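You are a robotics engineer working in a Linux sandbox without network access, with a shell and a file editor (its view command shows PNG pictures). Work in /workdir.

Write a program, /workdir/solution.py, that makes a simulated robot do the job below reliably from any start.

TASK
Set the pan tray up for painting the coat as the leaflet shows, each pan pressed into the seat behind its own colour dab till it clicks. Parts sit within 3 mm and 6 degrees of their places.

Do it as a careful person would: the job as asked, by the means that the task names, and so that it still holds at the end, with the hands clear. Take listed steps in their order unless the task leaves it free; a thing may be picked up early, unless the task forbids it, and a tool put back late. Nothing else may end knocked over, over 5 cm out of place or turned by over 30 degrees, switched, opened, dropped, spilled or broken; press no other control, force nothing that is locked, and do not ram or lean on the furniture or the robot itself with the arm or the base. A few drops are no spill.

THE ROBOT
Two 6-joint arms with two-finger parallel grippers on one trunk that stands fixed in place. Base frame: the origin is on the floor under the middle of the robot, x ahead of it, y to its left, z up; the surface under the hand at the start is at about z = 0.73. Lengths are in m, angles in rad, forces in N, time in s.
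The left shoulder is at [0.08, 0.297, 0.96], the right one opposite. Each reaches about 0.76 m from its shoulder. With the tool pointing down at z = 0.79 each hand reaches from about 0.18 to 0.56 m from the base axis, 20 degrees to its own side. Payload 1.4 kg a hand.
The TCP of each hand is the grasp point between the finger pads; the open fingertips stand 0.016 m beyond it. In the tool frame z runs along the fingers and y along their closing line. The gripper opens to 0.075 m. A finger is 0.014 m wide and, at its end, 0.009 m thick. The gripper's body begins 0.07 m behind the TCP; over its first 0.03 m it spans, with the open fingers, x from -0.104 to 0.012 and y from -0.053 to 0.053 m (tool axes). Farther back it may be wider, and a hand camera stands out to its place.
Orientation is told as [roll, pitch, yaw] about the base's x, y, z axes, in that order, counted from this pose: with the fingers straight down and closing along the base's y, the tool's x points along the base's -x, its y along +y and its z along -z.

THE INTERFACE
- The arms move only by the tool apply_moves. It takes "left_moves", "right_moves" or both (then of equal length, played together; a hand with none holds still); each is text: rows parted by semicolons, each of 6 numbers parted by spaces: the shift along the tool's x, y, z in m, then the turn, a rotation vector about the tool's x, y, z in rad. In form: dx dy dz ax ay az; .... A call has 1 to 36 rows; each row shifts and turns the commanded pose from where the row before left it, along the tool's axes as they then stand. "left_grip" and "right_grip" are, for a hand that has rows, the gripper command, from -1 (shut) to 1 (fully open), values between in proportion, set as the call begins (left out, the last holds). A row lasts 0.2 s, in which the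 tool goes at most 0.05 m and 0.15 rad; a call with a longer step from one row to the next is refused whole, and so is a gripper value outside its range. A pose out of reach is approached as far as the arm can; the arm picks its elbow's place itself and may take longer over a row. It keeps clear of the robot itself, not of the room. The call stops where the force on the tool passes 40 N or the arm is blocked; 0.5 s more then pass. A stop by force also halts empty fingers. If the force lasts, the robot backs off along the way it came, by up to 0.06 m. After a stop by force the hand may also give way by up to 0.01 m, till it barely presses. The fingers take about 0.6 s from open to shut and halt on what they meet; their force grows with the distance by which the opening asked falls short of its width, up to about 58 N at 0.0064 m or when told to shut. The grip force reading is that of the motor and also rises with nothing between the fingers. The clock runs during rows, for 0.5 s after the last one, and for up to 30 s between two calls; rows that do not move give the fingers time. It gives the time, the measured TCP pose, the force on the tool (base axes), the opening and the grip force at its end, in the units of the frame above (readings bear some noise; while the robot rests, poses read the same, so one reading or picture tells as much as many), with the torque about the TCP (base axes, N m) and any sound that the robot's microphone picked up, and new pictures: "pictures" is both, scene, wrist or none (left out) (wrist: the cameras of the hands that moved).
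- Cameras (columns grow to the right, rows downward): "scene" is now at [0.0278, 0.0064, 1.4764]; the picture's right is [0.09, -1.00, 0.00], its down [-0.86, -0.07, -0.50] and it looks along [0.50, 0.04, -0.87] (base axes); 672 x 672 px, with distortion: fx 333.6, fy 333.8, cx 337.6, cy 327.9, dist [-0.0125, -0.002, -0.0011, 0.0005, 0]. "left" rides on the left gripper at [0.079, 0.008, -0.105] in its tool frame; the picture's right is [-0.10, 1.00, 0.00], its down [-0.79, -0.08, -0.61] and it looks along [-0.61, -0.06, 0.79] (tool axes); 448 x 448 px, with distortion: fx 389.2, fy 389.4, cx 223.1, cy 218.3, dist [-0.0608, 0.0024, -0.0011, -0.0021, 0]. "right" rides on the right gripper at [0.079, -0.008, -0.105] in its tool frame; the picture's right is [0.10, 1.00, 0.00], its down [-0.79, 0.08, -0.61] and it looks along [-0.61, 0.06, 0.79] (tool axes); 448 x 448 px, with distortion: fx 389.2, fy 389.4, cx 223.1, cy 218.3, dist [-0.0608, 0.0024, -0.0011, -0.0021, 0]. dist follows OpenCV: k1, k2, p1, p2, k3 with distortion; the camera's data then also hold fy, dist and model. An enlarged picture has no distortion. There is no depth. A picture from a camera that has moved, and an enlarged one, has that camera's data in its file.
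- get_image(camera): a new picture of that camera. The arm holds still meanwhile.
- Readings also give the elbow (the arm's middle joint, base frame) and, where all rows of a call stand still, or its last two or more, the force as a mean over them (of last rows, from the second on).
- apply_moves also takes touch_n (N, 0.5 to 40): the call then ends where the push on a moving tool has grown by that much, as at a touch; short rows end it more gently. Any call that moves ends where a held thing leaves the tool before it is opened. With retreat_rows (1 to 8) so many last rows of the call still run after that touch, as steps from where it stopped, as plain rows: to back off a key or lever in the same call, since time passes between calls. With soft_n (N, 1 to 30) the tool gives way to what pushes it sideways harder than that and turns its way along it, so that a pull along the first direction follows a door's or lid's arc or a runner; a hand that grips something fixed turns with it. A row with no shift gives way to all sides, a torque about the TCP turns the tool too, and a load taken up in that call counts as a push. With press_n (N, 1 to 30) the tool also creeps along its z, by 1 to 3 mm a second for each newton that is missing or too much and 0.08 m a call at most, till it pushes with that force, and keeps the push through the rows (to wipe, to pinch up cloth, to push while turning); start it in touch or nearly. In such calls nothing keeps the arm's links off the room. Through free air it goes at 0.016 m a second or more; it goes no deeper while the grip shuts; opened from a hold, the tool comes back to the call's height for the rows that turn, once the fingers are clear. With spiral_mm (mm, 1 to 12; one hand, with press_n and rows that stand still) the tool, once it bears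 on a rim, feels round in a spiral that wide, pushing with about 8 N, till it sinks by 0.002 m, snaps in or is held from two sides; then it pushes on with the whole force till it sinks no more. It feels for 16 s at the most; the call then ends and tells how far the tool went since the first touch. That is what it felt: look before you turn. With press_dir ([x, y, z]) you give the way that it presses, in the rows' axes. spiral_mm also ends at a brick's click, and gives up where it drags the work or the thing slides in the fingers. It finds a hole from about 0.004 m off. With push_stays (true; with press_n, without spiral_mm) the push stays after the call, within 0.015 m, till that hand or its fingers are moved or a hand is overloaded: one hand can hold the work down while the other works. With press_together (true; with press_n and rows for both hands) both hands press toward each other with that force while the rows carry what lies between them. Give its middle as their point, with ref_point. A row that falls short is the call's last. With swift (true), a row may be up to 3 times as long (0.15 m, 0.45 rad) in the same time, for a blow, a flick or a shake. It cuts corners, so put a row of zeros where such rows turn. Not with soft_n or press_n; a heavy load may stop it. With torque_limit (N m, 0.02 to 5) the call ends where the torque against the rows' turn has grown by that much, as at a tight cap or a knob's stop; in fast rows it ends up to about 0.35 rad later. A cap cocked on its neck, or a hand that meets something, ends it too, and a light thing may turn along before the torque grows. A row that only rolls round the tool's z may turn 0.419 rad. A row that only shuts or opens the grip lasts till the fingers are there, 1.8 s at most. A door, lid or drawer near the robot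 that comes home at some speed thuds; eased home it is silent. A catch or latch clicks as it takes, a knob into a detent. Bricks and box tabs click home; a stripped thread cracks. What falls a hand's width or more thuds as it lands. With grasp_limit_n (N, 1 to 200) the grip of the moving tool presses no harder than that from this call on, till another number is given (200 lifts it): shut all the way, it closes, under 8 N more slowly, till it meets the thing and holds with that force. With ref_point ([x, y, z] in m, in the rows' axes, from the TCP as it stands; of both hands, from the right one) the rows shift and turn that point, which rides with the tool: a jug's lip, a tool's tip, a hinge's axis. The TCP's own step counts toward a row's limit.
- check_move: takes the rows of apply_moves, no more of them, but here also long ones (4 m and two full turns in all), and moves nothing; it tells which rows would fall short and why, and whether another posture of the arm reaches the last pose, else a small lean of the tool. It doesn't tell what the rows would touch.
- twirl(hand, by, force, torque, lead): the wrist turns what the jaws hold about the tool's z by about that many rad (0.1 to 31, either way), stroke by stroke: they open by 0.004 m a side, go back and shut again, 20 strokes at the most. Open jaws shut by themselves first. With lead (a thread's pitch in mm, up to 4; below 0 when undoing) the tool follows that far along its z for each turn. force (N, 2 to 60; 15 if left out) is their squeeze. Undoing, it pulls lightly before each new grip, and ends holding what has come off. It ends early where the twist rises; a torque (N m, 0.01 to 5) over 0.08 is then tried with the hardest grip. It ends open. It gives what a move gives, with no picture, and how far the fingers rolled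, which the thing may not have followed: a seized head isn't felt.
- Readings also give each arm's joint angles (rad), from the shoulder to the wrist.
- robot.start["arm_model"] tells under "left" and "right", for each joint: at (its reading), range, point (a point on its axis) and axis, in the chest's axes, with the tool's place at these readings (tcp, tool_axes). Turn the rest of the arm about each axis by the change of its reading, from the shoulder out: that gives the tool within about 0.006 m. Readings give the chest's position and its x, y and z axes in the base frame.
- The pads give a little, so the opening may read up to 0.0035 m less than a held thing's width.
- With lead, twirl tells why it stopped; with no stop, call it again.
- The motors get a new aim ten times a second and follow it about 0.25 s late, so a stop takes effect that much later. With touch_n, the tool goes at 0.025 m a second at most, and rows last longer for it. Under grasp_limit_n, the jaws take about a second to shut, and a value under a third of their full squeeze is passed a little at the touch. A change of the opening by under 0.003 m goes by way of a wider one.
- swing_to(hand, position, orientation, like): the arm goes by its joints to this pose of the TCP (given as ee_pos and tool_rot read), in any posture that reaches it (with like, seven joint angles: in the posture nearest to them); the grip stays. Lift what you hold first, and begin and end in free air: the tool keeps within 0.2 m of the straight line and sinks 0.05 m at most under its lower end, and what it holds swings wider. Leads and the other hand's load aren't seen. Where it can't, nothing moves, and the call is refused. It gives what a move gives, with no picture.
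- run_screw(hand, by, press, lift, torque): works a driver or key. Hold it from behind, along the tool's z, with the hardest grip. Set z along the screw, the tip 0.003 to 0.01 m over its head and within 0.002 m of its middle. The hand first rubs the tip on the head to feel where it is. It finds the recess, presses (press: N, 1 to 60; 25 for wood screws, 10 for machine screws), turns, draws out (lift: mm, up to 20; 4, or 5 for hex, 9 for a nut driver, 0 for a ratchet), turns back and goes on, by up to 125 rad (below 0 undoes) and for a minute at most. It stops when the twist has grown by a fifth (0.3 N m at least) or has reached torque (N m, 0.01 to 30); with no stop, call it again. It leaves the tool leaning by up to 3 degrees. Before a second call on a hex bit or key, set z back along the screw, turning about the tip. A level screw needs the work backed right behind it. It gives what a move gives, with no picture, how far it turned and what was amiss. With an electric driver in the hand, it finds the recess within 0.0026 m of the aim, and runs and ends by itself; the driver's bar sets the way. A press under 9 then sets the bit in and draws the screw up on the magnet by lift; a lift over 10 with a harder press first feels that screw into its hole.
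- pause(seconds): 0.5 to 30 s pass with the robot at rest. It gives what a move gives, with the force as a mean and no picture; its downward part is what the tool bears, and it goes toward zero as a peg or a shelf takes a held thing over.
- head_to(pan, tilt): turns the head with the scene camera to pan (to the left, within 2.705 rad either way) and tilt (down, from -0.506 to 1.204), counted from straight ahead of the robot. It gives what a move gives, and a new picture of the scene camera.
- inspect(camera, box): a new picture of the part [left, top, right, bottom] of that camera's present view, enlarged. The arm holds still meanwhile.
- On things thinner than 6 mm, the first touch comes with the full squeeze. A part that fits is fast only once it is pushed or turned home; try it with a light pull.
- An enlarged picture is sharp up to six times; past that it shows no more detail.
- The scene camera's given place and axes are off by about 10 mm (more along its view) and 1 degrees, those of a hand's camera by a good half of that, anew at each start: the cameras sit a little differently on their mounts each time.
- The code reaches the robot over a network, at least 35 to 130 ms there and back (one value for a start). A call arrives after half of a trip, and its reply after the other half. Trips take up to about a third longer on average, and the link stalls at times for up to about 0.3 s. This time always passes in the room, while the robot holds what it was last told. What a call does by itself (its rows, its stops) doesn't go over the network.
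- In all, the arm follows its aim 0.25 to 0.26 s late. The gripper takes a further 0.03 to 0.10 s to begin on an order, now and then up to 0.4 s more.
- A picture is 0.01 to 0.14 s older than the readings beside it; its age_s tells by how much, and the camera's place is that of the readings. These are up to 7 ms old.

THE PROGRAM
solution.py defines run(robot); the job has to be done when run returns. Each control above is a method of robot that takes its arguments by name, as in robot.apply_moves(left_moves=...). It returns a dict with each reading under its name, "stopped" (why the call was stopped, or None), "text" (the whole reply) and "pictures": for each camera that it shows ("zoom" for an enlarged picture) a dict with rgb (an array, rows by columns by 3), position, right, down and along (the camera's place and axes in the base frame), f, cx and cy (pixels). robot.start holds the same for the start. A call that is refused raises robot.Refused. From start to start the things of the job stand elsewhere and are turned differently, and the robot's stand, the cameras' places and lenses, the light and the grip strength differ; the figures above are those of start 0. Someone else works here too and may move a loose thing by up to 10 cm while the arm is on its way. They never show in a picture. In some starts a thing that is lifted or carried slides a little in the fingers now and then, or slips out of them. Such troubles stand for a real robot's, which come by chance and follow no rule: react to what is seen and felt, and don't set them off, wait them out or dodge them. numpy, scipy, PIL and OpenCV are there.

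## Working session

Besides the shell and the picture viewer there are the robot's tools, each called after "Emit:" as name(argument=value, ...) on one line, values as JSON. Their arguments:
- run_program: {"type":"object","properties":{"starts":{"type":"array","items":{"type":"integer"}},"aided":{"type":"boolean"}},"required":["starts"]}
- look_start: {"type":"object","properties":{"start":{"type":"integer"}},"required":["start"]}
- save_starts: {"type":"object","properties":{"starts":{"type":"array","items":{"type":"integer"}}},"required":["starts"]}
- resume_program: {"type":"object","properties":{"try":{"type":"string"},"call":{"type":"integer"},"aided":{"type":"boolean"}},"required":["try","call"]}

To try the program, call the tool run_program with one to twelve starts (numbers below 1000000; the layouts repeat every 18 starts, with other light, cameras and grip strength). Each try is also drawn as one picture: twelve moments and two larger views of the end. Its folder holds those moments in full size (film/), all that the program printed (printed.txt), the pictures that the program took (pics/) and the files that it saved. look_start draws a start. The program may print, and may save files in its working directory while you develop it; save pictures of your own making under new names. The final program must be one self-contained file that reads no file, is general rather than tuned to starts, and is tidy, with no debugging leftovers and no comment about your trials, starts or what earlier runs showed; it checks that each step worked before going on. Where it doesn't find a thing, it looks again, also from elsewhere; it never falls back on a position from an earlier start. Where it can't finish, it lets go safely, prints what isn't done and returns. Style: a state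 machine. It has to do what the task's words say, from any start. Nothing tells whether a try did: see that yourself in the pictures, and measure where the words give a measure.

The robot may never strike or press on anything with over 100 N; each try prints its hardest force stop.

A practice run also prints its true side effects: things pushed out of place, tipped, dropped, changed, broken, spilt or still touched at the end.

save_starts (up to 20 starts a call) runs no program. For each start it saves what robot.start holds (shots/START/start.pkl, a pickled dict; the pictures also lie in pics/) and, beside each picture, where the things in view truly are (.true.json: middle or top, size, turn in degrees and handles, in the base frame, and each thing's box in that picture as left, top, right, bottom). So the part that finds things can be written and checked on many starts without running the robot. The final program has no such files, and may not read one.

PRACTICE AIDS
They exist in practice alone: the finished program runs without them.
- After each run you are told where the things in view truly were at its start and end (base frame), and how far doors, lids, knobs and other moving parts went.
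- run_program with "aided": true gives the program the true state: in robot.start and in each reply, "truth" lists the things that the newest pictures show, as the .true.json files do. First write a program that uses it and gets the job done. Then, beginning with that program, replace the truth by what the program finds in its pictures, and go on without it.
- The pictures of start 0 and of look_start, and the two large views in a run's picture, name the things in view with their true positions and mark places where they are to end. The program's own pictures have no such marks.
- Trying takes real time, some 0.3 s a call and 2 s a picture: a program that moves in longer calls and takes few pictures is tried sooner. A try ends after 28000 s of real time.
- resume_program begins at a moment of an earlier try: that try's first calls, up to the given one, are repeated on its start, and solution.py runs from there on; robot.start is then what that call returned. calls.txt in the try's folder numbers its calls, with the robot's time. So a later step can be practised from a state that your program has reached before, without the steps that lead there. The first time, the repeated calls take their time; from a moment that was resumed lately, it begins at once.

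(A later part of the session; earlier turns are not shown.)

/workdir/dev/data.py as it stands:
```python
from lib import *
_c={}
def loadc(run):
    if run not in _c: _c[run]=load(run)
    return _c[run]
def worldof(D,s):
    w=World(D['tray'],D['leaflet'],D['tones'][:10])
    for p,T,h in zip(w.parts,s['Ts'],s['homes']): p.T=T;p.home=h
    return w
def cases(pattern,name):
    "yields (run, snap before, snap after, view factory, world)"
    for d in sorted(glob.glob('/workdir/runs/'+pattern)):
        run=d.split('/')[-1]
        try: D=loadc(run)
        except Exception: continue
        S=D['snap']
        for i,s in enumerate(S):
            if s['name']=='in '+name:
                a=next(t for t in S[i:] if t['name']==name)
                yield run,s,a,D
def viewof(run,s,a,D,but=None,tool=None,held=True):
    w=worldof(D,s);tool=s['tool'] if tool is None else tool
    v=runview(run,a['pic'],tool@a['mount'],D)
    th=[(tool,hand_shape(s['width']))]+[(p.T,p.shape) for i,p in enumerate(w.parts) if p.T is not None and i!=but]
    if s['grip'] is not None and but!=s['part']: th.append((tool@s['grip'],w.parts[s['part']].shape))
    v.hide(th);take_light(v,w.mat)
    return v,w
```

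```bash
cd /workdir; cat src/p5*; cat dev/hook.py
```

```text
# ---------------------------------------------------------------------------------- the arms

SHOULDER, WRIST, LONGEST = np.array([60.0, 300, 960]), np.array([-44, 0, -166.3]), 512.0
CAMERA = np.array([79.0, 8, -105])
DOWN = np.diag([-1.0, 1, -1])
OPEN = 75.0
STILL = "0 0 0 0 0 0"


class Trouble(Exception):
    """A step did not work."""


def posture(side, T):
    """For a tool pose, or a stack: the arm's swing, its wrist's place out and up, and the wrist's angles."""
    x, y, z = np.moveaxis(T[..., :3, :3], -2, 0)
    wrist = T[..., :3, 3] + T[..., :3, :3] @ WRIST - SHOULDER * (1, side, 1)
    swing = np.arctan2(wrist[..., 1:2], wrist[..., :1])
    ahead, aside = np.cos(swing) * x + np.sin(swing) * y, np.cos(swing) * y - np.sin(swing) * x
    pitch = np.arctan2(ahead[..., 2:], z[..., 2:]) % (2 * np.pi)
    first = np.cos(pitch) * ahead - np.sin(pitch) * z
    return np.concatenate([swing, norm(wrist[..., :2], axis=-1, keepdims=True) - 20 - 74 * np.sin(pitch),
                           wrist[..., 2:] - 74 * np.cos(pitch), pitch, -np.arcsin(aside[..., 2:].clip(-1, 1)),
                           np.arctan2(-first[..., 1:2], first[..., :1])], -1)


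def tools_in(side, postures):
    """The tool poses of a stack of postures."""
    swing, out, up, pitch, yaw, roll = postures.T
    radius = out + 20 + 74 * np.sin(pitch)
    T = np.tile(np.eye(4), (len(postures), 1, 1))
    T[:, :3, :3] = (Rotation.from_euler("ZYX", np.c_[swing, pitch, yaw])
                    * Rotation.from_rotvec(np.outer(roll, Z))).as_matrix()
    T[:, :3, 3] = (np.c_[radius * np.cos(swing), radius * np.sin(swing), up + 74 * np.cos(pitch)]
                   + SHOULDER * (1, side, 1) - T[:, :3, :3] @ WRIST)
    return T


def slack(postures):
    """How far postures are from the arm's nearest limit, in degrees or, for its stretch, in mm."""
    swing, out, up, pitch, yaw, roll = np.moveaxis(postures, -1, 0)
    stretch = np.hypot(out, up)
    bend = np.arccos(((stretch ** 2 - 264 ** 2 - 252.2 ** 2) / (2 * 264 * 252.2)).clip(-1, 1))
    shoulder = np.arctan2(out, up) - np.arctan2(252.2 * np.sin(bend), 264 + 252.2 * np.cos(bend))
    elbow = bend + 0.24
    left = [1.9 - abs(swing), 1.5 + shoulder, 3.0 - elbow, 1.53 - abs(pitch - shoulder - elbow),
            1.53 - abs(yaw), 2.05 - abs(roll)]
    return np.minimum(np.degrees(np.min(left, axis=0)), LONGEST - stretch)


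def hand_cloud(opening):
    """Points over the hand in the tool frame, each with the room that it asks for."""
    points = []
    for z in (16, 12, 8, 3, -3, -9, -15, -24, -34, -45, -57, -70):
        back, thick = np.interp(-z, (-16, -8, 15, 70), (-7, -9, -28, -80)), np.interp(-z, (15, 70), (9, 29))
        points += [(x, side * (opening / 2 + out), z, max(0, -z / 20)) for side in (1, -1) for out in (0, thick)
                   for x in np.linspace(back, 7 if z > 10 else 8.5, 4)]
    points += [(x, y, z, 9) for z, half in ((-72, 53), (-105, 70)) for y in np.linspace(-half, half, 7)
               for x in np.linspace(-102, 10, 6) if z > -100 or x in (-102, 10)]
    points += [(83, y, -110, 20) for y in (-8, 8)] + [(x, 0, -112, 22) for x in (30, 55)] + [(*WRIST, 50)]
    return np.array(points, float)


def clearance(obstacles, poses, cloud, enough):
    """For each of a stack of poses, how far the cloud that it carries stays from the obstacles, up to enough."""
    points = (poses[:, :3, :3] @ cloud[:, :3].T + poses[:, :3, 3:]).transpose(1, 2, 0).astype(np.float32)
    low, high = points.min(2) - cloud[:, 3] - enough, points.max(2) + cloud[:, 3] + enough
    least = np.full(len(poses), float(enough))
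    for T, half, is_round in obstacles:
        extent = abs(T[:3, :3]) @ half
        near = ((low.T < T[:3, 3] + extent) & (high.T > T[:3, 3] - extent)).all(1)
        if near.any():
            back = inv(T).astype(np.float32)
            local = abs(np.tensordot(back[:3, :3], points[:, near], 1) + back[:3, 3, None, None])
            if is_round:
                local[0], local[1] = np.hypot(local[0], local[1]), 0
            beyond = local - np.float32(half)[:, None, None]
            distance = np.sqrt((beyond.clip(0) ** 2).sum(0)) + beyond.max(0).clip(None, 0)
            least = np.minimum(least, (distance - cloud[near, 3:]).min(0))
    return least


class Arm:
    """One arm, with what its camera has taught about where the hand truly is."""

    def __init__(self, robot, name):
        self.robot, self.name = robot, name
        self.side = 1 if name == "left" else -1
        self.fixes = []                     # (posture, shift and turn from the read wrist to the true one)
        self.opening = OPEN                 # as last ordered
        self.lead = np.zeros(6)             # how far small moves have put the command ahead of the tool
        self.clicked = False
        self.note(robot.start)
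        told = inv(self.read) @ View(robot.start["pictures"][name]).told
        self.mount = pose(CAMERA * (1, self.side, 1), told[:3, :3])
        self.rest = pose((220, 450 * self.side, 980), DOWN)

    def note(self, reply):
        turn = Rotation.from_euler("xyz", reply[self.name + "_tool_rot"]).as_matrix()
        self.read = pose(1000 * np.array(reply[self.name + "_ee_pos"]), turn @ DOWN)
        self.width = 1000 * reply[self.name + "_width"]
        self.clicked |= "snap" in str(reply.get("heard"))
        self.reply = reply

    def apart(self, T):
        """How far the arm's posture at a pose is from that of each fix."""
        postures = np.reshape([fix[0] for fix in self.fixes], (-1, 6))
        return norm((postures - posture(self.side, T)) / (1, 250, 250, 1, 1, 2), axis=1)

    def error(self, T):
        weights = 1 / (self.apart(T) ** 2 + 0.02 ** 2) ** 2
        return weights @ [fix[1] for fix in self.fixes] / weights.sum() if self.fixes else np.zeros(6)

    @property
    def tool(self):
        return self.true_for(self.read)

    def true_for(self, reading):
        return moved(reading @ pose(WRIST), self.error(reading)) @ pose(-WRIST)

    def reading_for(self, T):
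        reading = T
        for _ in range(3):
            reading = moved(T @ pose(WRIST), -self.error(reading)) @ pose(-WRIST)
        return reading

    def learn(self, tool):
        """Notes where the tool truly is now."""
        self.fixes = [fix for fix, apart in zip(self.fixes, self.apart(self.read)) if apart > 0.15]
        self.fixes.append((posture(self.side, self.read), gap(self.read @ pose(WRIST), tool @ pose(WRIST))))

    def postures(self, tools):
        """The postures for true tool poses, allowing for the arm's usual error."""
        shift = np.median([fix[1][:3] for fix in self.fixes], axis=0) if self.fixes else np.zeros(3)
        return posture(self.side, pose(-shift) @ tools)

    def order(self, rows, opening=None, **options):
        if opening is not None:
            options[self.name + "_grip"] = float(2 * opening / OPEN - 1)
            self.opening = opening
        self.note(self.robot.apply_moves(**{self.name + "_moves": ";".join(rows)}, **options))
        return self.reply

    def rows_through(self, readings, stride):
        rows, here = [], self.read
        for there in readings:
            step = gap(pose(), inv(here) @ there)
            count = int(max(norm(step[:3]) / stride, norm(step[3:]) / 7)) + 1
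            for k in range(count):
                shift = pose(turn=-step[3:] * k / count)[:3, :3] @ step[:3] / count
                rows.append(" ".join(f"{value:.6f}" for value in np.r_[shift / 1000, np.radians(step[3:] / count)]))
            here = there
        return rows

    def follow(self, path, stride=35, opening=None):
        """Takes the tool through a list of true poses."""
        rows = self.rows_through([self.reading_for(T) for T in path], stride)
        self.lead = np.zeros(6)
        for first in range(0, len(rows), 35):
            if self.order(rows[first:first + 35] + [STILL], opening)["stopped"]:
                raise Trouble(f"the {self.name} arm was stopped: {self.reply['stopped']}")
            opening = None

    def nudge(self, by):
        """A small move. What the soft joints leave undone of it adds to the command's lead."""
        before, lead = self.tool, self.lead
        self.follow([moved(before, by)], 10)
        self.lead = lead + by - gap(before, self.tool)

    def relax(self):
        """Takes most of the command's lead back, so that the hand bears on little."""
        if norm(self.lead[:3]) > 5:
            self.nudge(-0.7 * self.lead)

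    def lift(self, height):
        """Draws the hand straight up."""
        self.follow([moved(self.tool, np.r_[Z * height - self.lead[:3], -self.lead[3:]])], 8)

    def steer(self, T, across, upright):
        """Takes the tool to a nearby pose, and mends what the joints' friction leaves undone."""
        for step in range(14):
            miss = gap(self.tool, T)
            if norm(miss[:2]) < across and abs(miss[2]) < upright and norm(miss[3:]) < 1.2:
                return
            if norm(self.lead[:3]) > 18:
                break
            self.nudge(miss * (0.55 if norm(miss[:3]) < 5 else 0.9))
            across, upright = across + 0.03 * step, upright + 0.03 * step
        if norm(gap(self.tool, T)[:3]) > 4:
            raise Trouble(f"the {self.name} hand does not get to its aim")

    def sink(self, T, lead, force):
        """Lowers the tool along the plumb line of a pose till something clicks or bears it."""
        for _ in range(30):
            bears = -self.lead[2] > lead or self.reply[self.name + "_contact_force"][2] > force
            if self.clicked or bears:
                return
            by = 0.55 * gap(self.tool, T)
            by[2] = -2.0 if self.lead[2] > -9 else -3.0
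            self.nudge(by)

    def grip(self, opening, **options):
        self.order([STILL], opening, **options)

    def route(self, goal, obstacles, cloud, margin):
        """The lowest way that keeps a cloud of points clear, to a pose at or above a goal."""
        start, aim = self.read, self.reading_for(goal)
        ends = posture(self.side, np.array([start, aim]))
        turn = np.degrees(abs(ends[1] - ends[0])[[0, 3, 4, 5]].max())
        part = np.linspace(0, 1, int(max(norm(gap(start, aim)[:3]) / 22, turn / 6)) + 2)
        slope = start[2, 3] + part * (aim[2, 3] - start[2, 3])
        best = None
        for lift, pull in itertools.product(range(0, 161, 8), (0, 60, -50, 130)):
            postures = np.linspace(*ends, len(part))
            postures[:, 1] -= pull * np.sin(np.pi * part)
            postures[:, 2] += np.maximum(slope, slope.min() + lift) - tools_in(self.side, postures)[:, 2, 3]
            postures[:, 1] = np.minimum(postures[:, 1], np.sqrt(LONGEST ** 2 - postures[:, 2] ** 2))
            path = np.array([self.true_for(T) for T in tools_in(self.side, postures)])
            room = min(clearance(obstacles, path, cloud, margin).min(), margin + 2 + 2 * slack(postures)[1:].min())
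            if best is None or room > best[0] + 1:
                best = room, list(path)
            if room >= margin:
                break
        room, path = best
        if room < 0:
            raise Trouble(f"the {self.name} arm has no free way")
        lower = np.array([raised(goal, height) for height in np.linspace(path[-1][2, 3] - goal[2, 3], 0, 20)])
        clear = np.cumprod(clearance(obstacles, lower, cloud, margin) >= room).sum()
        return path + list(lower[1:clear][-1:])

    def see(self):
        return View(self.robot.get_image(camera=self.name)["pictures"][self.name], self.tool @ self.mount)


# ======================= development hook =======================
import pickle, time, traceback, os
np.set_printoptions(suppress=True, linewidth=200, precision=2)
LOG = []; TRACE = []; JOB = [None]; PIC = [0]; T0 = time.time()
def say(*a):
    TRACE.append(f"[{len(LOG)} t{next((l[2]['time_s'] for l in LOG[::-1] if 'time_s' in l[2]),0)}] " + ' '.join(str(x) for x in a))
class Proxy:
    def __init__(s, robot): s._r = robot; s.start = robot.start; s.Refused = robot.Refused
    def __getattr__(s, name):
        def call(**k):
            r = getattr(s._r, name)(**k)
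            light = dict(r); light['pictures'] = {c: {a: b for a, b in p.items() if a != 'rgb'} for c, p in r.get('pictures', {}).items()}
            LOG.append((name, k, light))
            if r.get('pictures'): PIC[0] = len(LOG)
            extra = [l for l in r.get('text', '').split('\n') if l.strip() and not any(l.startswith(p) for p in ('time_s', 'left', 'right', 'chest', 'head pan', 'stopped'))]
            if name == 'apply_moves' and (r.get('stopped') or 'press_n' in k or 'touch_n' in k or 'heard' in r.get('text', '') or any('short' in l for l in extra)):
                arm = 'left' if 'left_moves' in k else 'right'
                say('  MOVE', {a: b for a, b in k.items() if 'moves' not in a and a != 'press_dir'}, 'F', r[arm + '_contact_force'], 'w', r[arm + '_width'], (r.get('stopped') or '')[:110], ' | '.join(extra)[:400])
            return r
        return call
def overlay(view, items, name):
    k = 2; im = cv2.resize(np.uint8(255 * (view.rgb / 255.) ** 0.7), None, fx=k, fy=k, interpolation=cv2.INTER_CUBIC)
    cols = [(255, 0, 0), (0, 200, 0), (0, 120, 255), (255, 0, 255), (255, 160, 0)]
    for j, (shape, T) in enumerate(items):
        for u, w in view.outline(shape, T)[1]:
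            cv2.circle(im, (int(((u + .5) * k - .5) * 16), int(((w + .5) * k - .5) * 16)), 18, cols[j % 5], -1, cv2.LINE_AA, 4)
    cv2.imwrite(f'ov_{PIC[0]:04d}_{name}.jpg', im[..., ::-1], [cv2.IMWRITE_JPEG_QUALITY, 85])
LASTFIT = []; _fit = fit
def fit(views, shape, *a, **k):
    r = _fit(views, shape, *a, **k); LASTFIT.append((views[0], shape, r)); return r
SNAP = []
def snap(job, name):
    w = job.world
    SNAP.append(dict(name=name, call=len(LOG), pic=PIC[0], grip=job.grip, part=w.parts.index(job.part) if job.part else None,
                     arm=job.arm.name if job.arm else None, tool=job.arm.tool if job.arm else None, mount=job.arm.mount if job.arm else None,
                     width=job.arm.width if job.arm else None, Ts=[p.T for p in w.parts] if w else None, homes=[p.home for p in w.parts] if w else None,
                     tray=w and w.tray, leg=None if job.leg is None else {k: v for k, v in vars(job.leg).items() if k != 'arm'}))
def wrap(name):
    f = getattr(Job, name)
    def g(job, *a, **k):
        LASTFIT.clear(); before = job.grip; tb = job.arm.tool if job.arm else None; snap(job, 'in ' + name)
        try:
            return f(job, *a, **k)
        finally:
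            try: report(job, name, before, tb)
            except Exception: say('report failed', traceback.format_exc()[-300:])
            snap(job, name)
    setattr(Job, name, g)
def report(job, name, before, tb):
    arm, part, leg = job.arm, job.part, job.leg
    best = lambda shape: max((x for x in LASTFIT if (x[1].half == part.shape.half).all()), key=lambda x: x[2][1], default=None)
    if name in ('start', 'survey') and job.world:
        say(name, 'tray', job.world.tray[:2, 3], 'missing', [p.name for p in job.world.parts if p.T is None], 'doubted', [p.name for p in job.world.parts if p.post and not p.home])
        for j, v in enumerate({id(x[0]): x[0] for x in LASTFIT if x[0] is not job.scene}.values()):
            overlay(v, [(p.shape, p.T) for p in job.world.parts if p.T is not None] + [(TRAY, job.world.tray), (LEAFLET, job.world.leaflet)], f'{name}{j}')
    elif name == 'choose' and part and leg and part.T is not None:
        a, b = leg.start @ leg.hold, leg.end @ leg.hold
        say(f"== {part.name} at {part.T[:3,3].round(0)} tilt {tilt(part.T):.0f}: {leg.arm.name} c{leg.cost:.1f} w{leg.width:.0f}/{leg.opening:.0f} lean {180-tilt(a):.0f} slack {slack(posture(leg.arm.side,a)):.0f},{slack(posture(leg.arm.side,b)):.0f}", '' if leg.last else f'via {leg.end[:3,3].round(0)}')
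    elif name == 'take_bearing':
        b = max((x for x in LASTFIT if x[1] in (TRAY, STANDS)), key=lambda x: x[2][1])
        say('  bearing' + (' stands' if b[1] is STANDS else ''), f'{b[2][1]:.2f}', 'd', gap(tb, arm.tool).round(1), '' if job.grip is None else f'off {-part.off_goal(arm.tool @ job.grip).round(1)}')
        overlay(b[0], [(b[1], job.world.tray if b[1] is TRAY else job.world.mat)], 'tray')
    elif name == 'spot':
        b = best(part.shape)
        say('  spot', f'{b[2][1]:.2f}', 'd', gap(tb, arm.tool).round(1), 'err', arm.error(arm.read).round(1))
        overlay(b[0], [(part.look, b[2][0])], 'spot')
    elif name == 'feel' and LASTFIT:
        b = best(part.shape)
        say('  feel', f'{b[2][1]:.2f}', 'w', round(arm.width, 1), 'grip-plan', gap(inv(leg.hold), job.grip).round(1) if job.grip is not None else None)
        overlay(b[0], [(part.look, b[2][0])], 'feel')
    elif name == 'check':
        b = best(part.shape)
        if b and part.T is not None:
            pass
        if b:
            say('  check', f'{b[2][1]:.2f}', 'off', -part.off_goal(b[2][0]).round(1), 'home', part.home); overlay(b[0], [(part.look, b[2][0])], 'check')
    elif name == 'calibrate':
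        say('  mount', arm.mount[:3, 3] - CAMERA * (1, arm.side, 1))
    elif name == 'press' and job.grip is not None:
        say('  pressed:', 'clicked', arm.clicked, 'offers', job.offers)
    else:
        say(' ', name)
for _n in ('start', 'survey', 'seek', 'choose', 'take_bearing', 'spot', 'feel', 'check', 'calibrate', 'press', 'recover', 'finish', 'revisit'):
    if hasattr(Job, _n): wrap(_n)
_sink = Arm.sink
def sink(arm, T, *a):
    n = len(LOG); _sink(arm, T, *a); say('  sink', len(LOG) - n, 'miss', gap(T, arm.tool)[:3].round(1), 'lead', arm.lead[:3].round(1), 'Fz', arm.reply[arm.name + '_contact_force'][2])
Arm.sink = sink
_print = print
def print(*a): say('PRINT', *a); _print(f'[{len(LOG)}]', *a)
def run(robot):
    job = Job(Proxy(robot))
    try:
        if 'prepare' in globals(): prepare(job)
        job.run()
    except Exception:
        print(traceback.format_exc())
    finally:
        open('trace.txt', 'w').write('\n'.join(TRACE))
        w = job.world
        pickle.dump(dict(log=LOG, snap=SNAP, tray=w and w.mat, leaflet=w and w.leaflet, tones=w and [p.tone for p in w.parts], mend=job.mend), open('log.pkl', 'wb'))
        _print('real', round(time.time() - T0), 'calls', len(LOG), 'sim', LOG[-1][2].get('time_s'))
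```

```bash
cd /workdir; cat dev/t28.py; cat dev/t27.py; python3 dev/t28.py 'runs/015_start*' 1 | head -80; python3 dev/t28.py 'runs/014_start*' 1 | head -40
```

```text
from data import *
for d in sorted(glob.glob('/workdir/runs/'+sys.argv[1])):
    run=d.split('/')[-1]
    try: D=loadc(run);L=D['log']
    except Exception: continue
    print(run,[(i+1,r['heard']) for i,(n,k,r) in enumerate(L) if r.get('heard') and (r['heard']!='snap' or len(sys.argv)>2)])
from data import *
run=sys.argv[1];D=loadc(run)
for i in range(int(sys.argv[2])-1,int(sys.argv[3])):
    n,k,r=D['log'][i]
    arm=next((a for a in ('left','right') if a+'_moves' in k),None)
    if not arm: print(i+1,n);continue
    rows=np.array([[float(x) for x in row.split()] for row in k[arm+'_moves'].split(';')])
    T=pose(1000*np.array(r[arm+'_ee_pos']),Rotation.from_euler('xyz',r[arm+'_tool_rot']).as_matrix()@DOWN)
    print(i+1,arm,len(rows),'cmd',(T[:3,:3]@rows.sum(0)[:3]*1000).round(1),'at',T[:3,3].round(1),'F',r[arm+'_contact_force'],'w',r[arm+'_width'],'slack',slack(posture(1 if arm=='left' else -1,T)).round(0),(r.get('stopped') or '')[:60],r.get('heard',''))
```

```bash
cd /workdir/dev; python3 t28.py '015_start*' 1 | head -80; python3 t28.py '014_start*' 1 | head -40;  python3 t28.py '01[0-3]_start*' 1 | head -40
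```

```text
015_start0 [(50, 'snap'), (51, 'pop'), (77, 'snap'), (321, 'snap'), (402, 'snap'), (404, 'pop'), (483, 'snap'), (527, 'snap'), (529, 'pop'), (790, 'snap'), (815, 'snap'), (1083, 'snap'), (1110, 'snap')]
015_start16 [(30, 'snap'), (87, 'snap'), (111, 'snap'), (137, 'snap'), (358, 'snap'), (360, 'pop'), (384, 'snap'), (414, 'snap'), (688, 'snap'), (718, 'snap'), (743, 'snap')]
015_start6 [(33, 'snap'), (59, 'snap'), (110, 'snap'), (156, 'snap'), (188, 'snap'), (216, 'snap'), (492, 'snap'), (522, 'snap')]
015_start8 [(48, 'snap'), (68, 'pop'), (107, 'snap'), (135, 'snap'), (137, 'pop'), (161, 'snap'), (190, 'snap'), (222, 'snap'), (251, 'snap'), (580, 'snap'), (581, 'pop'), (603, 'snap'), (631, 'snap')]
014_start0 [(34, 'snap'), (68, 'snap'), (97, 'snap'), (132, 'snap')]
014_start12 []
014_start2 [(76, 'snap'), (128, 'snap'), (153, 'snap'), (183, 'snap')]
014_start6 [(39, 'snap'), (154, 'snap'), (184, 'snap'), (185, 'pop'), (216, 'snap')]
013_start0 []
```

```bash
cd /workdir/dev; for a in "015_start0 46 55" "015_start0 398 408" "015_start0 523 533" "015_start16 354 364" "015_start8 44 72" "015_start8 131 141" "015_start8 576 585" "014_start6 180 189"; do echo "--- $a"; python3 t27.py $a; done
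```

```text
--- 015_start0 46 55
46 left 2 cmd [ 0.5  1.4 -2. ] at [518.8 139.6 781. ] F [0.6, 0.6, 0.2] w 0.0326 slack 23.0  
47 left 2 cmd [ 0.3  0.1 -2. ] at [518.9 139.1 781.1] F [4.2, -3.0, -0.1] w 0.0326 slack 23.0  
48 left 2 cmd [ 0.2  0.4 -2. ] at [520.3 139.3 781.1] F [-0.3, 0.7, 1.2] w 0.0326 slack 23.0  
49 left 2 cmd [-0.6  0.3 -2. ] at [519.6 140.4 779.5] F [5.5, -2.6, -0.5] w 0.0326 slack 24.0  
50 left 2 cmd [-0.2 -0.3 -2. ] at [519.4 139.6 777.3] F [0.3, 0.7, -1.3] w 0.0326 slack 24.0  snap
51 left 2 cmd [-0.2 -0.7  4.5] at [520.2 139.5 780.1] F [6.8, -2.8, -1.4] w 0.0326 slack 24.0  pop
52 left 1 cmd [0. 0. 0.] at [519.9 139.4 779.6] F [0.7, 0.5, -0.6] w 0.0467 slack 24.0  
53 left 6 cmd [ 1.1 -0.6 35.7] at [518.5 139.  808.3] F [-0.8, 0.0, 0.2] w 0.0467 slack 18.0  
54 get_image
55 left 13 cmd [-199.6   79.6  -14.3] at [320.4 219.3 804.4] F [3.7, -1.9, -1.6] w 0.0486 slack 42.0  
--- 015_start0 398 408
398 left 2 cmd [-0.6  0.  -2. ] at [511.1  28.2 775.4] F [0.2, -0.5, 0.1] w 0.0227 slack 38.0  
399 left 2 cmd [ 0.  0. -2.] at [511.4  28.2 775.2] F [0.9, -0.3, 0.5] w 0.0227 slack 38.0  
400 left 2 cmd [-0.2  0.  -3. ] at [511.2  28.  772.5] F [-1.5, 1.8, 0.8] w 0.0227 slack 38.0  
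401 left 2 cmd [-0.   0.1 -3. ] at [511.7  27.7 772.2] F [-1.5, 1.3, 1.1] w 0.0227 slack 38.0  
402 left 2 cmd [-0.3  0.3 -3. ] at [511.7  27.8 771. ] F [-0.9, 1.7, 3.8] w 0.0227 slack 38.0  snap
403 left 3 cmd [ 3.2 -0.4 10.6] at [512.   28.4 771.6] F [2.6, -1.4, 0.1] w 0.0227 slack 39.0  
404 left 1 cmd [0. 0. 0.] at [512.5  26.9 773.1] F [-0.6, 0.6, 0.3] w 0.0276 slack 38.0  pop
405 left 6 cmd [ 1.7  0.4 36.1] at [513.2  28.5 802.2] F [0.4, -0.6, -1.6] w 0.0276 slack 35.0  
406 get_image
407 left 14 cmd [-122.8  191.7   -4.7] at [391.4 219.9 797.2] F [0.4, -0.7, -0.7] w 0.0376 slack 47.0  
408 get_image
--- 015_start0 523 533
523 left 2 cmd [-0.2  0.1 -2. ] at [453.5 138.7 775.9] F [-2.0, 0.3, 2.3] w 0.0228 slack 30.0  
524 left 2 cmd [-0.2  0.2 -2. ] at [453.5 138.9 775.8] F [0.8, 0.8, 2.7] w 0.0228 slack 30.0  
525 left 2 cmd [-0.2  0.1 -3. ] at [453.4 138.5 775.6] F [-1.8, 1.4, 4.3] w 0.0228 slack 30.0  
526 left 2 cmd [-0.2  0.3 -3. ] at [453.2 138.9 775.2] F [0.0, 0.4, 2.9] w 0.0228 slack 30.0  
527 left 2 cmd [-0.1  0.1 -3. ] at [453.3 139.  773.3] F [-7.0, 2.6, 6.0] w 0.0228 slack 30.0  snap
528 left 3 cmd [ 0.7 -1.  12. ] at [453.4 138.9 774.1] F [-0.1, -0.3, 1.4] w 0.0228 slack 30.0  
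529 left 1 cmd [0. 0. 0.] at [453.5 138.7 773.9] F [-0.8, 1.3, 0.1] w 0.0357 slack 30.0  pop
530 left 6 cmd [ 0.5 -0.4 36.9] at [454.  138.4 801.6] F [3.9, -1.5, -2.4] w 0.0357 slack 26.0  
531 get_image
532 left 19 cmd [ 23.6 168.9  -6.6] at [320.6 279.9 802.2] F [0.6, -0.6, -0.1] w 0.0475 slack 40.0  
533 get_image
--- 015_start16 354 364
354 get_image
355 right 2 cmd [-0.5 -0.4 -2. ] at [509.5 -60.1 776.7] F [-4.2, -1.5, 1.0] w 0.0225 slack 68.0  
356 right 2 cmd [ 0.3  0.5 -2. ] at [510.  -58.9 776.3] F [-0.5, 0.2, -1.0] w 0.0225 slack 69.0  
357 right 2 cmd [ 0.  -0.1 -2. ] at [510.1 -58.5 774.2] F [0.4, 1.0, -0.4] w 0.0225 slack 70.0  
358 right 2 cmd [-0.1 -0.4 -2. ] at [509.6 -58.6 773. ] F [-3.0, -1.9, 0.8] w 0.0225 slack 71.0  snap
359 right 1 cmd [0. 0. 0.] at [510.  -59.9 773.1] F [-0.8, -1.3, 0.2] w 0.0275 slack 71.0  
360 right 6 cmd [ 0.5  2.3 33.3] at [508.1 -59.5 798.1] F [-0.5, -0.6, -1.7] w 0.0275 slack 66.0  pop
361 right 2 cmd [-0. -0.  6.] at [508.6 -59.2 804.9] F [-0.3, -0.9, -0.9] w 0.0275 slack 65.0  
362 get_image
363 right 26 cmd [-237.4 -395.7  185.8] at [ 228.1 -440.6  981.4] F [0.4, 1.0, -1.6] w 0.0275 slack 11.0  
364 left 28 cmd [ 248.8 -291.3 -171.6] at [469.2 172.2 934.4] F [5.5, -0.9, 1.2] w 0.0375 slack 0.0  
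--- 015_start8 44 72
44 get_image
45 left 2 cmd [-0.  0. -3.] at [509.9  90.3 770.3] F [-0.7, 0.9, 8.1] w 0.0224 slack 41.0  
46 left 2 cmd [ 0.1 -0.  -3. ] at [509.9  90.3 770.2] F [-1.5, 1.1, 7.9] w 0.0224 slack 41.0  
47 left 2 cmd [ 0.1 -0.  -3. ] at [510.   90.3 770.1] F [-1.7, 0.8, 9.6] w 0.0224 slack 41.0  
48 left 2 cmd [ 0.1 -0.  -3. ] at [510.   89.7 770. ] F [1.3, -0.3, 10.7] w 0.0224 slack 41.0  snap
49 left 4 cmd [ 6.3 -2.1 23. ] at [510.3  89.9 770.6] F [-2.4, 1.5, 2.0] w 0.0224 slack 41.0  
50 left 1 cmd [0. 0. 0.] at [510.2  89.8 770.5] F [-2.0, 1.5, 1.6] w 0.0369 slack 41.0  
51 left 7 cmd [ 3.8 -1.  41.4] at [508.9  91.1 793.6] F [1.0, 0.4, -1.2] w 0.0369 slack 36.0  
52 left 3 cmd [0.  0.  8.1] at [509.7  91.2 801.8] F [0.5, 1.3, -1.4] w 0.0369 slack 34.0  
53 get_image
54 left 13 cmd [-195.4   80.3  -15. ] at [314.8 172.4 799.5] F [1.1, -0.9, -0.4] w 0.038 slack 37.0  
55 get_image
56 left 4 cmd [ -0.8  -0.  -24.7] at [315.4 172.  777.3] F [0.4, 0.4, 0.2] w 0.038 slack 34.0  
57 left 2 cmd [-1.8  0.6 -4.7] at [313.1 173.  772.4] F [0.3, 0.9, 0.1] w 0.038 slack 34.0  
58 get_image
59 left 3 cmd [  0.3  -0.5 -13.8] at [313.5 171.7 759.1] F [-0.2, -1.2, 0.9] w 0.038 slack 34.0  
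60 left 2 cmd [-0.   0.4 -1.1] at [313.9 171.6 758. ] F [-0.3, -0.1, 0.7] w 0.038 slack 34.0  
61 left 1 cmd [0. 0. 0.] at [313.6 172.4 757.3] F [-0.9, -0.1, 1.4] w 0.0225 slack 34.0  
62 left 4 cmd [ 1.7 -1.5 20.7] at [312.6 171.9 774.5] F [0.5, 0.8, -0.6] w 0.0225 slack 34.0  
63 get_image
64 left 14 cmd [ 207.4 -117.   -11.8] at [502.2  60.4 796.9] F [2.9, -1.7, 1.0] w 0.0225 slack -4.0  
65 get_image
66 left 5 cmd [ -2.2   2.3 -33.9] at [506.7  58.9 779.2] F [-1.7, 0.7, 3.6] w 0.0225 slack -3.0  
67 left 7 cmd [13.  -7.3 41.4] at [516.5  53.4 796.3] F [-2.5, 1.0, 2.7] w 0.0225 slack -4.0  
68 left 18 cmd [-201.9  118.1  -10.8] at [306.3 174.7 767.2] F [-1.0, 0.0, 1.1] w 0.0225 slack 47.0  pop
69 get_image
70 left 3 cmd [ 6.  -1.9  1.4] at [312.1 175.2 765.2] F [2.0, -0.2, -1.2] w 0.0225 slack 36.0  
71 left 2 cmd [ 0.6 -1.4  1.4] at [311.3 174.1 765.7] F [1.1, -1.0, -1.0] w 0.0225 slack 35.0  
72 left 2 cmd [ 1.  -0.8 -2. ] at [313.3 173.3 765.3] F [1.3, -0.2, -0.4] w 0.0225 slack 34.0  
--- 015_start8 131 141
131 left 2 cmd [ 0.6 -0.3 -2. ] at [513.7  16.9 770.9] F [0.7, 0.2, 0.2] w 0.0225 slack 18.0  
132 left 2 cmd [ 0.  0. -2.] at [513.7  16.7 771.1] F [-0.5, 0.5, 0.2] w 0.0225 slack 17.0  
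133 left 2 cmd [-0.   0.1 -2. ] at [514.1  17.2 770.9] F [0.5, -0.5, 0.5] w 0.0225 slack 15.0  
134 left 2 cmd [-0.2 -0.2 -2. ] at [514.   17.  770.5] F [1.3, 0.0, 0.8] w 0.0225 slack 15.0  
135 left 2 cmd [-0.2 -0.  -2. ] at [514.1  17.1 769.6] F [1.4, -0.8, 1.7] w 0.0225 slack 16.0  snap
136 left 1 cmd [0. 0. 0.] at [514.2  16.7 768.4] F [1.4, -0.3, 2.0] w 0.0274 slack 17.0  
137 left 5 cmd [ 0.5  1.2 31.2] at [510.9  18.7 787.7] F [-2.9, 1.0, -0.5] w 0.0274 slack 13.0  pop
138 left 3 cmd [-0.4  0.3 11.5] at [511.6  18.8 800.5] F [0.6, -0.6, -1.5] w 0.0274 slack 11.0  
139 get_image
140 left 17 cmd [-121.3  270.   -17.5] at [389.4 287.1 795.7] F [1.2, -0.9, 0.0] w 0.0376 slack 37.0  
141 get_image
--- 015_start8 576 585
576 left 2 cmd [ 0.2  1.  -2. ] at [453.3  22.9 777.4] F [0.8, -1.5, -0.4] w 0.0327 slack 31.0  
577 left 2 cmd [ 0.2  0.5 -2. ] at [453.5  23.  777.3] F [0.2, -0.3, 0.2] w 0.0327 slack 31.0  
578 left 2 cmd [ 0.1  0.5 -2. ] at [454.5  22.8 777.1] F [0.1, -1.6, 0.2] w 0.0327 slack 31.0  
579 left 2 cmd [-0.4  0.6 -2. ] at [454.3  23.6 775.7] F [1.8, -0.5, 1.3] w 0.0327 slack 32.0  
580 left 2 cmd [-0.3  0.2 -2. ] at [454.2  24.1 773.6] F [2.8, -2.2, -0.1] w 0.0327 slack 33.0  snap
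581 left 2 cmd [ 0.7 -1.4  5.5] at [455.   24.  775.3] F [6.6, -4.9, -1.3] w 0.0327 slack 32.0  pop
582 left 1 cmd [0. 0. 0.] at [454.5  23.5 774.7] F [-0.9, 0.4, 0.4] w 0.0456 slack 33.0  
583 left 6 cmd [ 1.  -0.9 35. ] at [454.7  23.2 806.1] F [0.3, -0.1, -0.9] w 0.0456 slack 27.0  
584 get_image
585 left 16 cmd [ 82.9 271.   -7.7] at [549.9 289.2 806.9] F [-0.2, 0.4, 0.3] w 0.048 slack 21.0  
--- 014_start6 180 189
180 left 2 cmd [-0.   0.8 -2. ] at [572.4  85.4 774.3] F [0.6, 0.4, 1.2] w 0.0329 slack 9.0  
181 left 2 cmd [-0.2  0.6 -2. ] at [572.   85.9 773.2] F [0.5, 0.6, 1.2] w 0.0329 slack 10.0  
182 left 2 cmd [ 0.1  0.3 -2. ] at [571.3  86.  771.5] F [-0.9, 1.3, 2.6] w 0.0329 slack 10.0  
183 left 2 cmd [ 0.4  0.3 -2. ] at [571.6  86.1 771.4] F [-2.3, 0.8, 3.4] w 0.0329 slack 9.0  
184 left 2 cmd [ 0.3  0.2 -2. ] at [570.9  86.  771.2] F [0.1, 0.9, 3.6] w 0.0329 slack 12.0  snap
185 left 2 cmd [-5.  -2.3  5.9] at [569.8  85.8 771.6] F [0.5, 0.3, 0.9] w 0.0329 slack 14.0  pop
186 left 1 cmd [0. 0. 0.] at [569.   85.8 770. ] F [0.1, 0.1, 0.4] w 0.0456 slack 15.0  
187 left 2 cmd [ 0. -0.  4.] at [567.1  85.4 769.3] F [1.1, -0.6, -0.8] w 0.0456 slack 15.0  
188 left 2 cmd [1.1 0.2 4. ] at [568.7  85.2 773.2] F [-0.1, 0.9, -1.7] w 0.0456 slack 13.0  
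189 left 2 cmd [0.2 0.3 4. ] at [567.3  85.4 773.8] F [0.7, 0.2, -0.9] w 0.0456 slack 15.0  
```

```bash
cd /workdir/runs/015_start0; ls | grep -v '^ov_' | head -20; ls film | head -30; ls pics | wc -l; ls pics | tail -5; cat printed.txt | head -20; grep -n -i "pop\|snap" calls.txt | head
```

```text
calls.txt
film
film.png
log.pkl
pics
printed.txt
solution.py
trace.txt
00_0s.png
01_80s.png
02_163s.png
03_255s.png
04_397s.png
05_610s.png
06_926s.png
07_1142s.png
08_1409s.png
09_1752s.png
10_2398s.png
11_2659s.png
638
976_left.png
992_left.json
992_left.png
999_left.json
999_left.png
[280] pan 3 of the back row: it does not go into its seat
[747] pan 2 of the front row: it does not go into its seat
[1037] pan 4 of the front row: it does not go into its seat
[1117] back dipper: it seems to have been moved
[1140] back dipper: the hand's camera does not make out the tray
[1174] back dipper: the hand's camera does not make out the tray
[1211] back dipper: the hand's camera does not make out the tray
[1245] back dipper: the hand's camera does not make out the tray
[1281] back dipper: the hand's camera does not make out the tray
[1316] back dipper: the hand's camera does not make out the tray
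[1352] back dipper: the hand's camera does not make out the tray
[1386] back dipper: the hand's camera does not make out the tray
[1440] back dipper: the hand's camera does not make out the tray
[1534] front dipper: it does not sit in its seat
[1563] front dipper: it does not sit in its seat
[1594] front dipper: it does not sit in its seat
[1758] yellow brush: it does not sit in its seat
[1794] Not done: back dipper is not in its place.
real 3130 calls 1794 sim None
```

```bash
cd /workdir/runs/015_start0; grep -n -B3 -A8 "pop" trace.txt | cut -c1-220 | head -90
```

```text
21-[44 t107.9]   bearing 0.86 d [ 0.2  1.  -1.6 -0.   0.1  0.1] off [-0.  -2.1  7.5 -0.3  0.2 -0.3]
22-[50 t116.7]   MOVE {} F [0.3, 0.7, -1.3] w 0.0326  heard: snap
23-[50 t116.7]   sink 6 miss [ 0.1 -0.1  1.9] lead [ 0.2  1.  -6.4] Fz -1.3
24:[51 t117.7]   MOVE {} F [6.8, -2.8, -1.4] w 0.0326  heard: pop
25-[51 t117.7]   pressed: clicked True offers 1
26-[54 t120.6]   bearing 0.85 d [ 0.1  0.9 -0.1 -0.1 -0.1  0.3] 
27-[54 t120.6]   check 0.94 off [ 0.3  0.1 -0.1 -1.2 -0.   0.1] home True
28-[54 t120.6] == pan 2 of the back row at [324. 219. 745.] tilt 0: left c4.3 w34/48 lean 10 slack 38,26 
29-[56 t126.9]   spot 0.90 d [-1.9 -5.8  1.9  1.2 -0.1 -0. ] err [ 0.2 -3.6  0.5  0.1 -1.1  2.1]
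30-[59 t130.3]   spot 0.89 d [ 0.7  0.2  0.4  0.1 -0.  -0. ] err [ 0.9 -3.8  0.8  0.2 -1.1  2.1]
31-[65 t136.7]   feel 0.74 w 32.2 grip-plan [-1.2 -0.4 -0.1 -0.1 -0.5 -0. ]
32-[67 t141.2]   feel 0.66 w 32.2 grip-plan [-1.1 -0.3  0.1 -0.1 -0.2 -0. ]
--
166-[402 t611.2]   MOVE {} F [-0.9, 1.7, 3.8] w 0.0227  heard: snap
167-[402 t611.2]   sink 9 miss [ 0.6 -0.4 -1.9] lead [ -4.6   0.5 -15.2] Fz 3.8
168-[403 t612.5]   pressed: clicked True offers 3
169:[404 t613.6]   MOVE {'left_grip': -0.264} F [-0.6, 0.6, 0.3] w 0.0276  heard: pop
170-[406 t615.5]   bearing 0.96 d [-1.5 -1.2 -0.4  0.   0.2 -0.2] 
171-[406 t615.5]   check 0.90 off [ 0.6  0.2 -1.  -0.3  1.4 -0.4] home True
172-[406 t615.5] == pan 5 of the back row at [399. 219. 745.] tilt 1: left c10.8 w24/38 lean 20 slack 45,11 
173-[408 t620.7]   spot 0.93 d [ 1.7 -0.8 -0.2 -0.4  0.3 -0. ] err [ 3.4  2.3  2.1 -1.3 -0.6  2.1]
174-[411 t624.2]   spot 0.90 d [ 0.1 -0.1  0.3 -0.2  0.1  0. ] err [ 3.8  2.6  2.4 -1.5 -0.5  2.1]
175-[417 t630.7]   feel 0.80 w 22.6 grip-plan [ 1.4 -0.2  0.3 -0.5 -0.7  0.1]
176-[419 t634.9]   feel 0.74 w 22.5 grip-plan [ 1.1 -0.3  0.1 -0.8 -0.9  0.1]
177-[419 t634.9]   bearing 0.94 d [ 1.1  1.6  0.4  0.1 -0.2  0.3] off [ 3.9  0.2 29.1 -0.3 -1.2  0.2]
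--
221-[527 t757.9]   MOVE {} F [-7.0, 2.6, 6.0] w 0.0228  heard: snap
222-[527 t757.9]   sink 11 miss [ 0.2  0.  -1.9] lead [ -1.1   1.4 -17.1] Fz 6.0
223-[528 t759.1]   pressed: clicked True offers 1
224:[529 t760.2]   MOVE {'left_grip': -0.040000000000000036} F [-0.8, 1.3, 0.1] w 0.0357  heard: pop
225-[531 t762.1]   bearing 0.93 d [-0.9  0.4  0.1  0.3  0.3  0.1] 
226-[531 t762.1]   check 0.89 off [ 0.2 -0.4 -1.1 -0.4  3.4 -1. ] home True
227-[531 t762.1] == pan 2 of the front row at [324. 276. 745.] tilt 0: left c3.2 w34/48 lean 0 slack 38,35 
228-[533 t767.6]   spot 0.88 d [ 0.9 -1.2  5.4  3.7  0.1 -0. ] err [  1.9 -15.2   2.9   3.9  -1.1   2.1]
229-[536 t770.4]   spot 0.88 d [ 0.3  0.9 -3.2 -0.5 -0.1  0. ] err [ 1.7 -9.7 -0.5  2.4 -1.2  2.1]
230-[541 t776.0]   feel 0.83 w 32.8 grip-plan [-4.6  0.2  5.1 -0.1 -2.5  0.1]
231-[543 t781.2]   feel 0.75 w 32.8 grip-plan [-4.6  0.2  5.2  0.  -2.3 -0.1]
232-[543 t781.2]   bearing 0.86 d [ 0.5 -2.   0.8 -0.1  0.2  0.1] off [ 0.5 -3.2 24.4 -0.4 -0.1  0.2]
```

```bash
cd /workdir/runs; for r in 015_start0 015_start6 015_start8 015_start16; do echo $r; grep -A1 "heard: snap" $r/trace.txt | grep sink | cut -c1-110; done
```

```text
015_start0
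[50 t116.7]   sink 6 miss [ 0.1 -0.1  1.9] lead [ 0.2  1.  -6.4] Fz -1.3
[77 t157.8]   sink 8 miss [ 0.5  0.7 -1.2] lead [-1.4 -1.9 -4.6] Fz -1.3
[321 t507.3]   sink 6 miss [ 0.1  1.1 -1.8] lead [ 0.3 -2.1  0.1] Fz 1.1
[402 t611.2]   sink 9 miss [ 0.6 -0.4 -1.9] lead [ -4.6   0.5 -15.2] Fz 3.8
[483 t705.2]   sink 8 miss [0.2 0.1 0.1] lead [-0.6 -1.2 -7.2] Fz 0.0
[527 t757.9]   sink 11 miss [ 0.2  0.  -1.9] lead [ -1.1   1.4 -17.1] Fz 6.0
[790 t1107.4]   sink 7 miss [ 0.7 -0.1 -0.3] lead [ 0.4  0.3 -3.3] Fz -1.0
[815 t1150.5]   sink 5 miss [ 0.5  0.1 -0. ] lead [ 0.4 -1.8 -0.7] Fz 0.0
[1083 t1519.1]   sink 7 miss [ 0.4  0.  -0.3] lead [-2.6  0.3 -3.4] Fz 1.7
[1110 t1558.5]   sink 7 miss [ 0.2 -0.3 -1.2] lead [-1.  -0.3 -3.4] Fz 2.0
015_start6
[33 t84.6]   sink 6 miss [ 1.3  0.4 -1.9] lead [-2.9  1.8 -3.5] Fz -1.3
[59 t119.7]   sink 6 miss [-0.3  0.1 -0.5] lead [ 6.7 -1.9  0.5] Fz 1.9
[110 t182.5]   sink 8 miss [ 1.1 -0.3 -1.9] lead [-2.4 -1.5 -9. ] Fz 1.8
[156 t246.8]   sink 9 miss [0.2 0.5 0.6] lead [-2.   2.2 -8.9] Fz 0.8
[188 t291.9]   sink 10 miss [-0.5 -0.4 -1.2] lead [ 4.  -2.6  3.4] Fz 1.8
[216 t327.1]   sink 6 miss [-1.2  0.9  1.1] lead [-0.1 -1.7 -8.3] Fz 2.9
[492 t696.7]   sink 5 miss [-0.1  0.2 -0.6] lead [-2.   0.9 -0.3] Fz 1.1
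[522 t752.6]   sink 7 miss [-0.5 -0.4 -0.9] lead [ 1.3  1.1 -3.3] Fz 1.7
015_start8
[48 t97.9]   sink 4 miss [-0.1 -0.6 -0.6] lead [ -8.7   3.1 -33.2] Fz 10.7
[107 t191.8]   sink 6 miss [ 0.3  0.2 -0.4] lead [ 1.2 -0.8 -1.1] Fz 0.0
[135 t232.0]   sink 7 miss [ 0.4  0.2 -0.9] lead [-0.3 -1.4 -0.4] Fz 1.7
[161 t269.9]   sink 7 miss [-0.  -0.2 -1.1] lead [-1.7 -0.7 -5.1] Fz 0.2
[190 t320.6]   sink 10 miss [ 0.3 -0.5 -0.8] lead [-1.8  1.7 -8.3] Fz 3.0
[222 t370.5]   sink 8 miss [ 0.2 -0.3  1.1] lead [-2.2  1.  -6. ] Fz 1.0
[251 t411.5]   sink 6 miss [ 0.3  0.2 -1.2] lead [ 0.6  2.1 -1.6] Fz -1.4
[580 t847.1]   sink 7 miss [ 0.5  0.2 -0.3] lead [-1.   2.1 -7.9] Fz -0.1
[603 t884.4]   sink 5 miss [-0.   0.4 -0.9] lead [ 0.1 -2.8  0.6] Fz 1.5
[631 t920.4]   sink 9 miss [ 0.4 -0.  -1.1] lead [-2.5  1.6 -6.9] Fz 2.1
015_start16
[30 t79.1]   sink 5 miss [ 0.1  0.3 -1.5] lead [-1.1 -0.5  1.3] Fz -0.2
[87 t159.0]   sink 7 miss [-0.5 -0.1 -1.3] lead [ 2.2 -3.9 -0.5] Fz 1.3
[111 t191.2]   sink 5 miss [-0.9 -0.1 -0.7] lead [ 0.1 -0.5  0.5] Fz 0.3
[137 t227.8]   sink 7 miss [ 0.7  0.  -1.7] lead [-1.7  0.5 -2.3] Fz 1.5
[358 t535.8]   sink 4 miss [-0.4  0.6 -0.2] lead [-0.1 -2.1 -2.3] Fz 0.8
[384 t576.8]   sink 8 miss [ 0.2 -0.1 -0.5] lead [ 0.2  2.  -6.1] Fz 1.7
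[414 t617.4]   sink 9 miss [-0.2  0.4 -1.4] lead [ 3.1 -4.8 -0. ] Fz 2.6
[688 t949.4]   sink 7 miss [ 0.3  0.4 -0.8] lead [-1.5  0.5 -3. ] Fz 3.8
[718 t1001.8]   sink 8 miss [ 0.4  0.1 -1.8] lead [ 0.8  3.2 -1.1] Fz 1.6
[743 t1041.2]   sink 5 miss [-0.2 -0.2 -1.6] lead [0.2 1.  1.1] Fz 0.0
```

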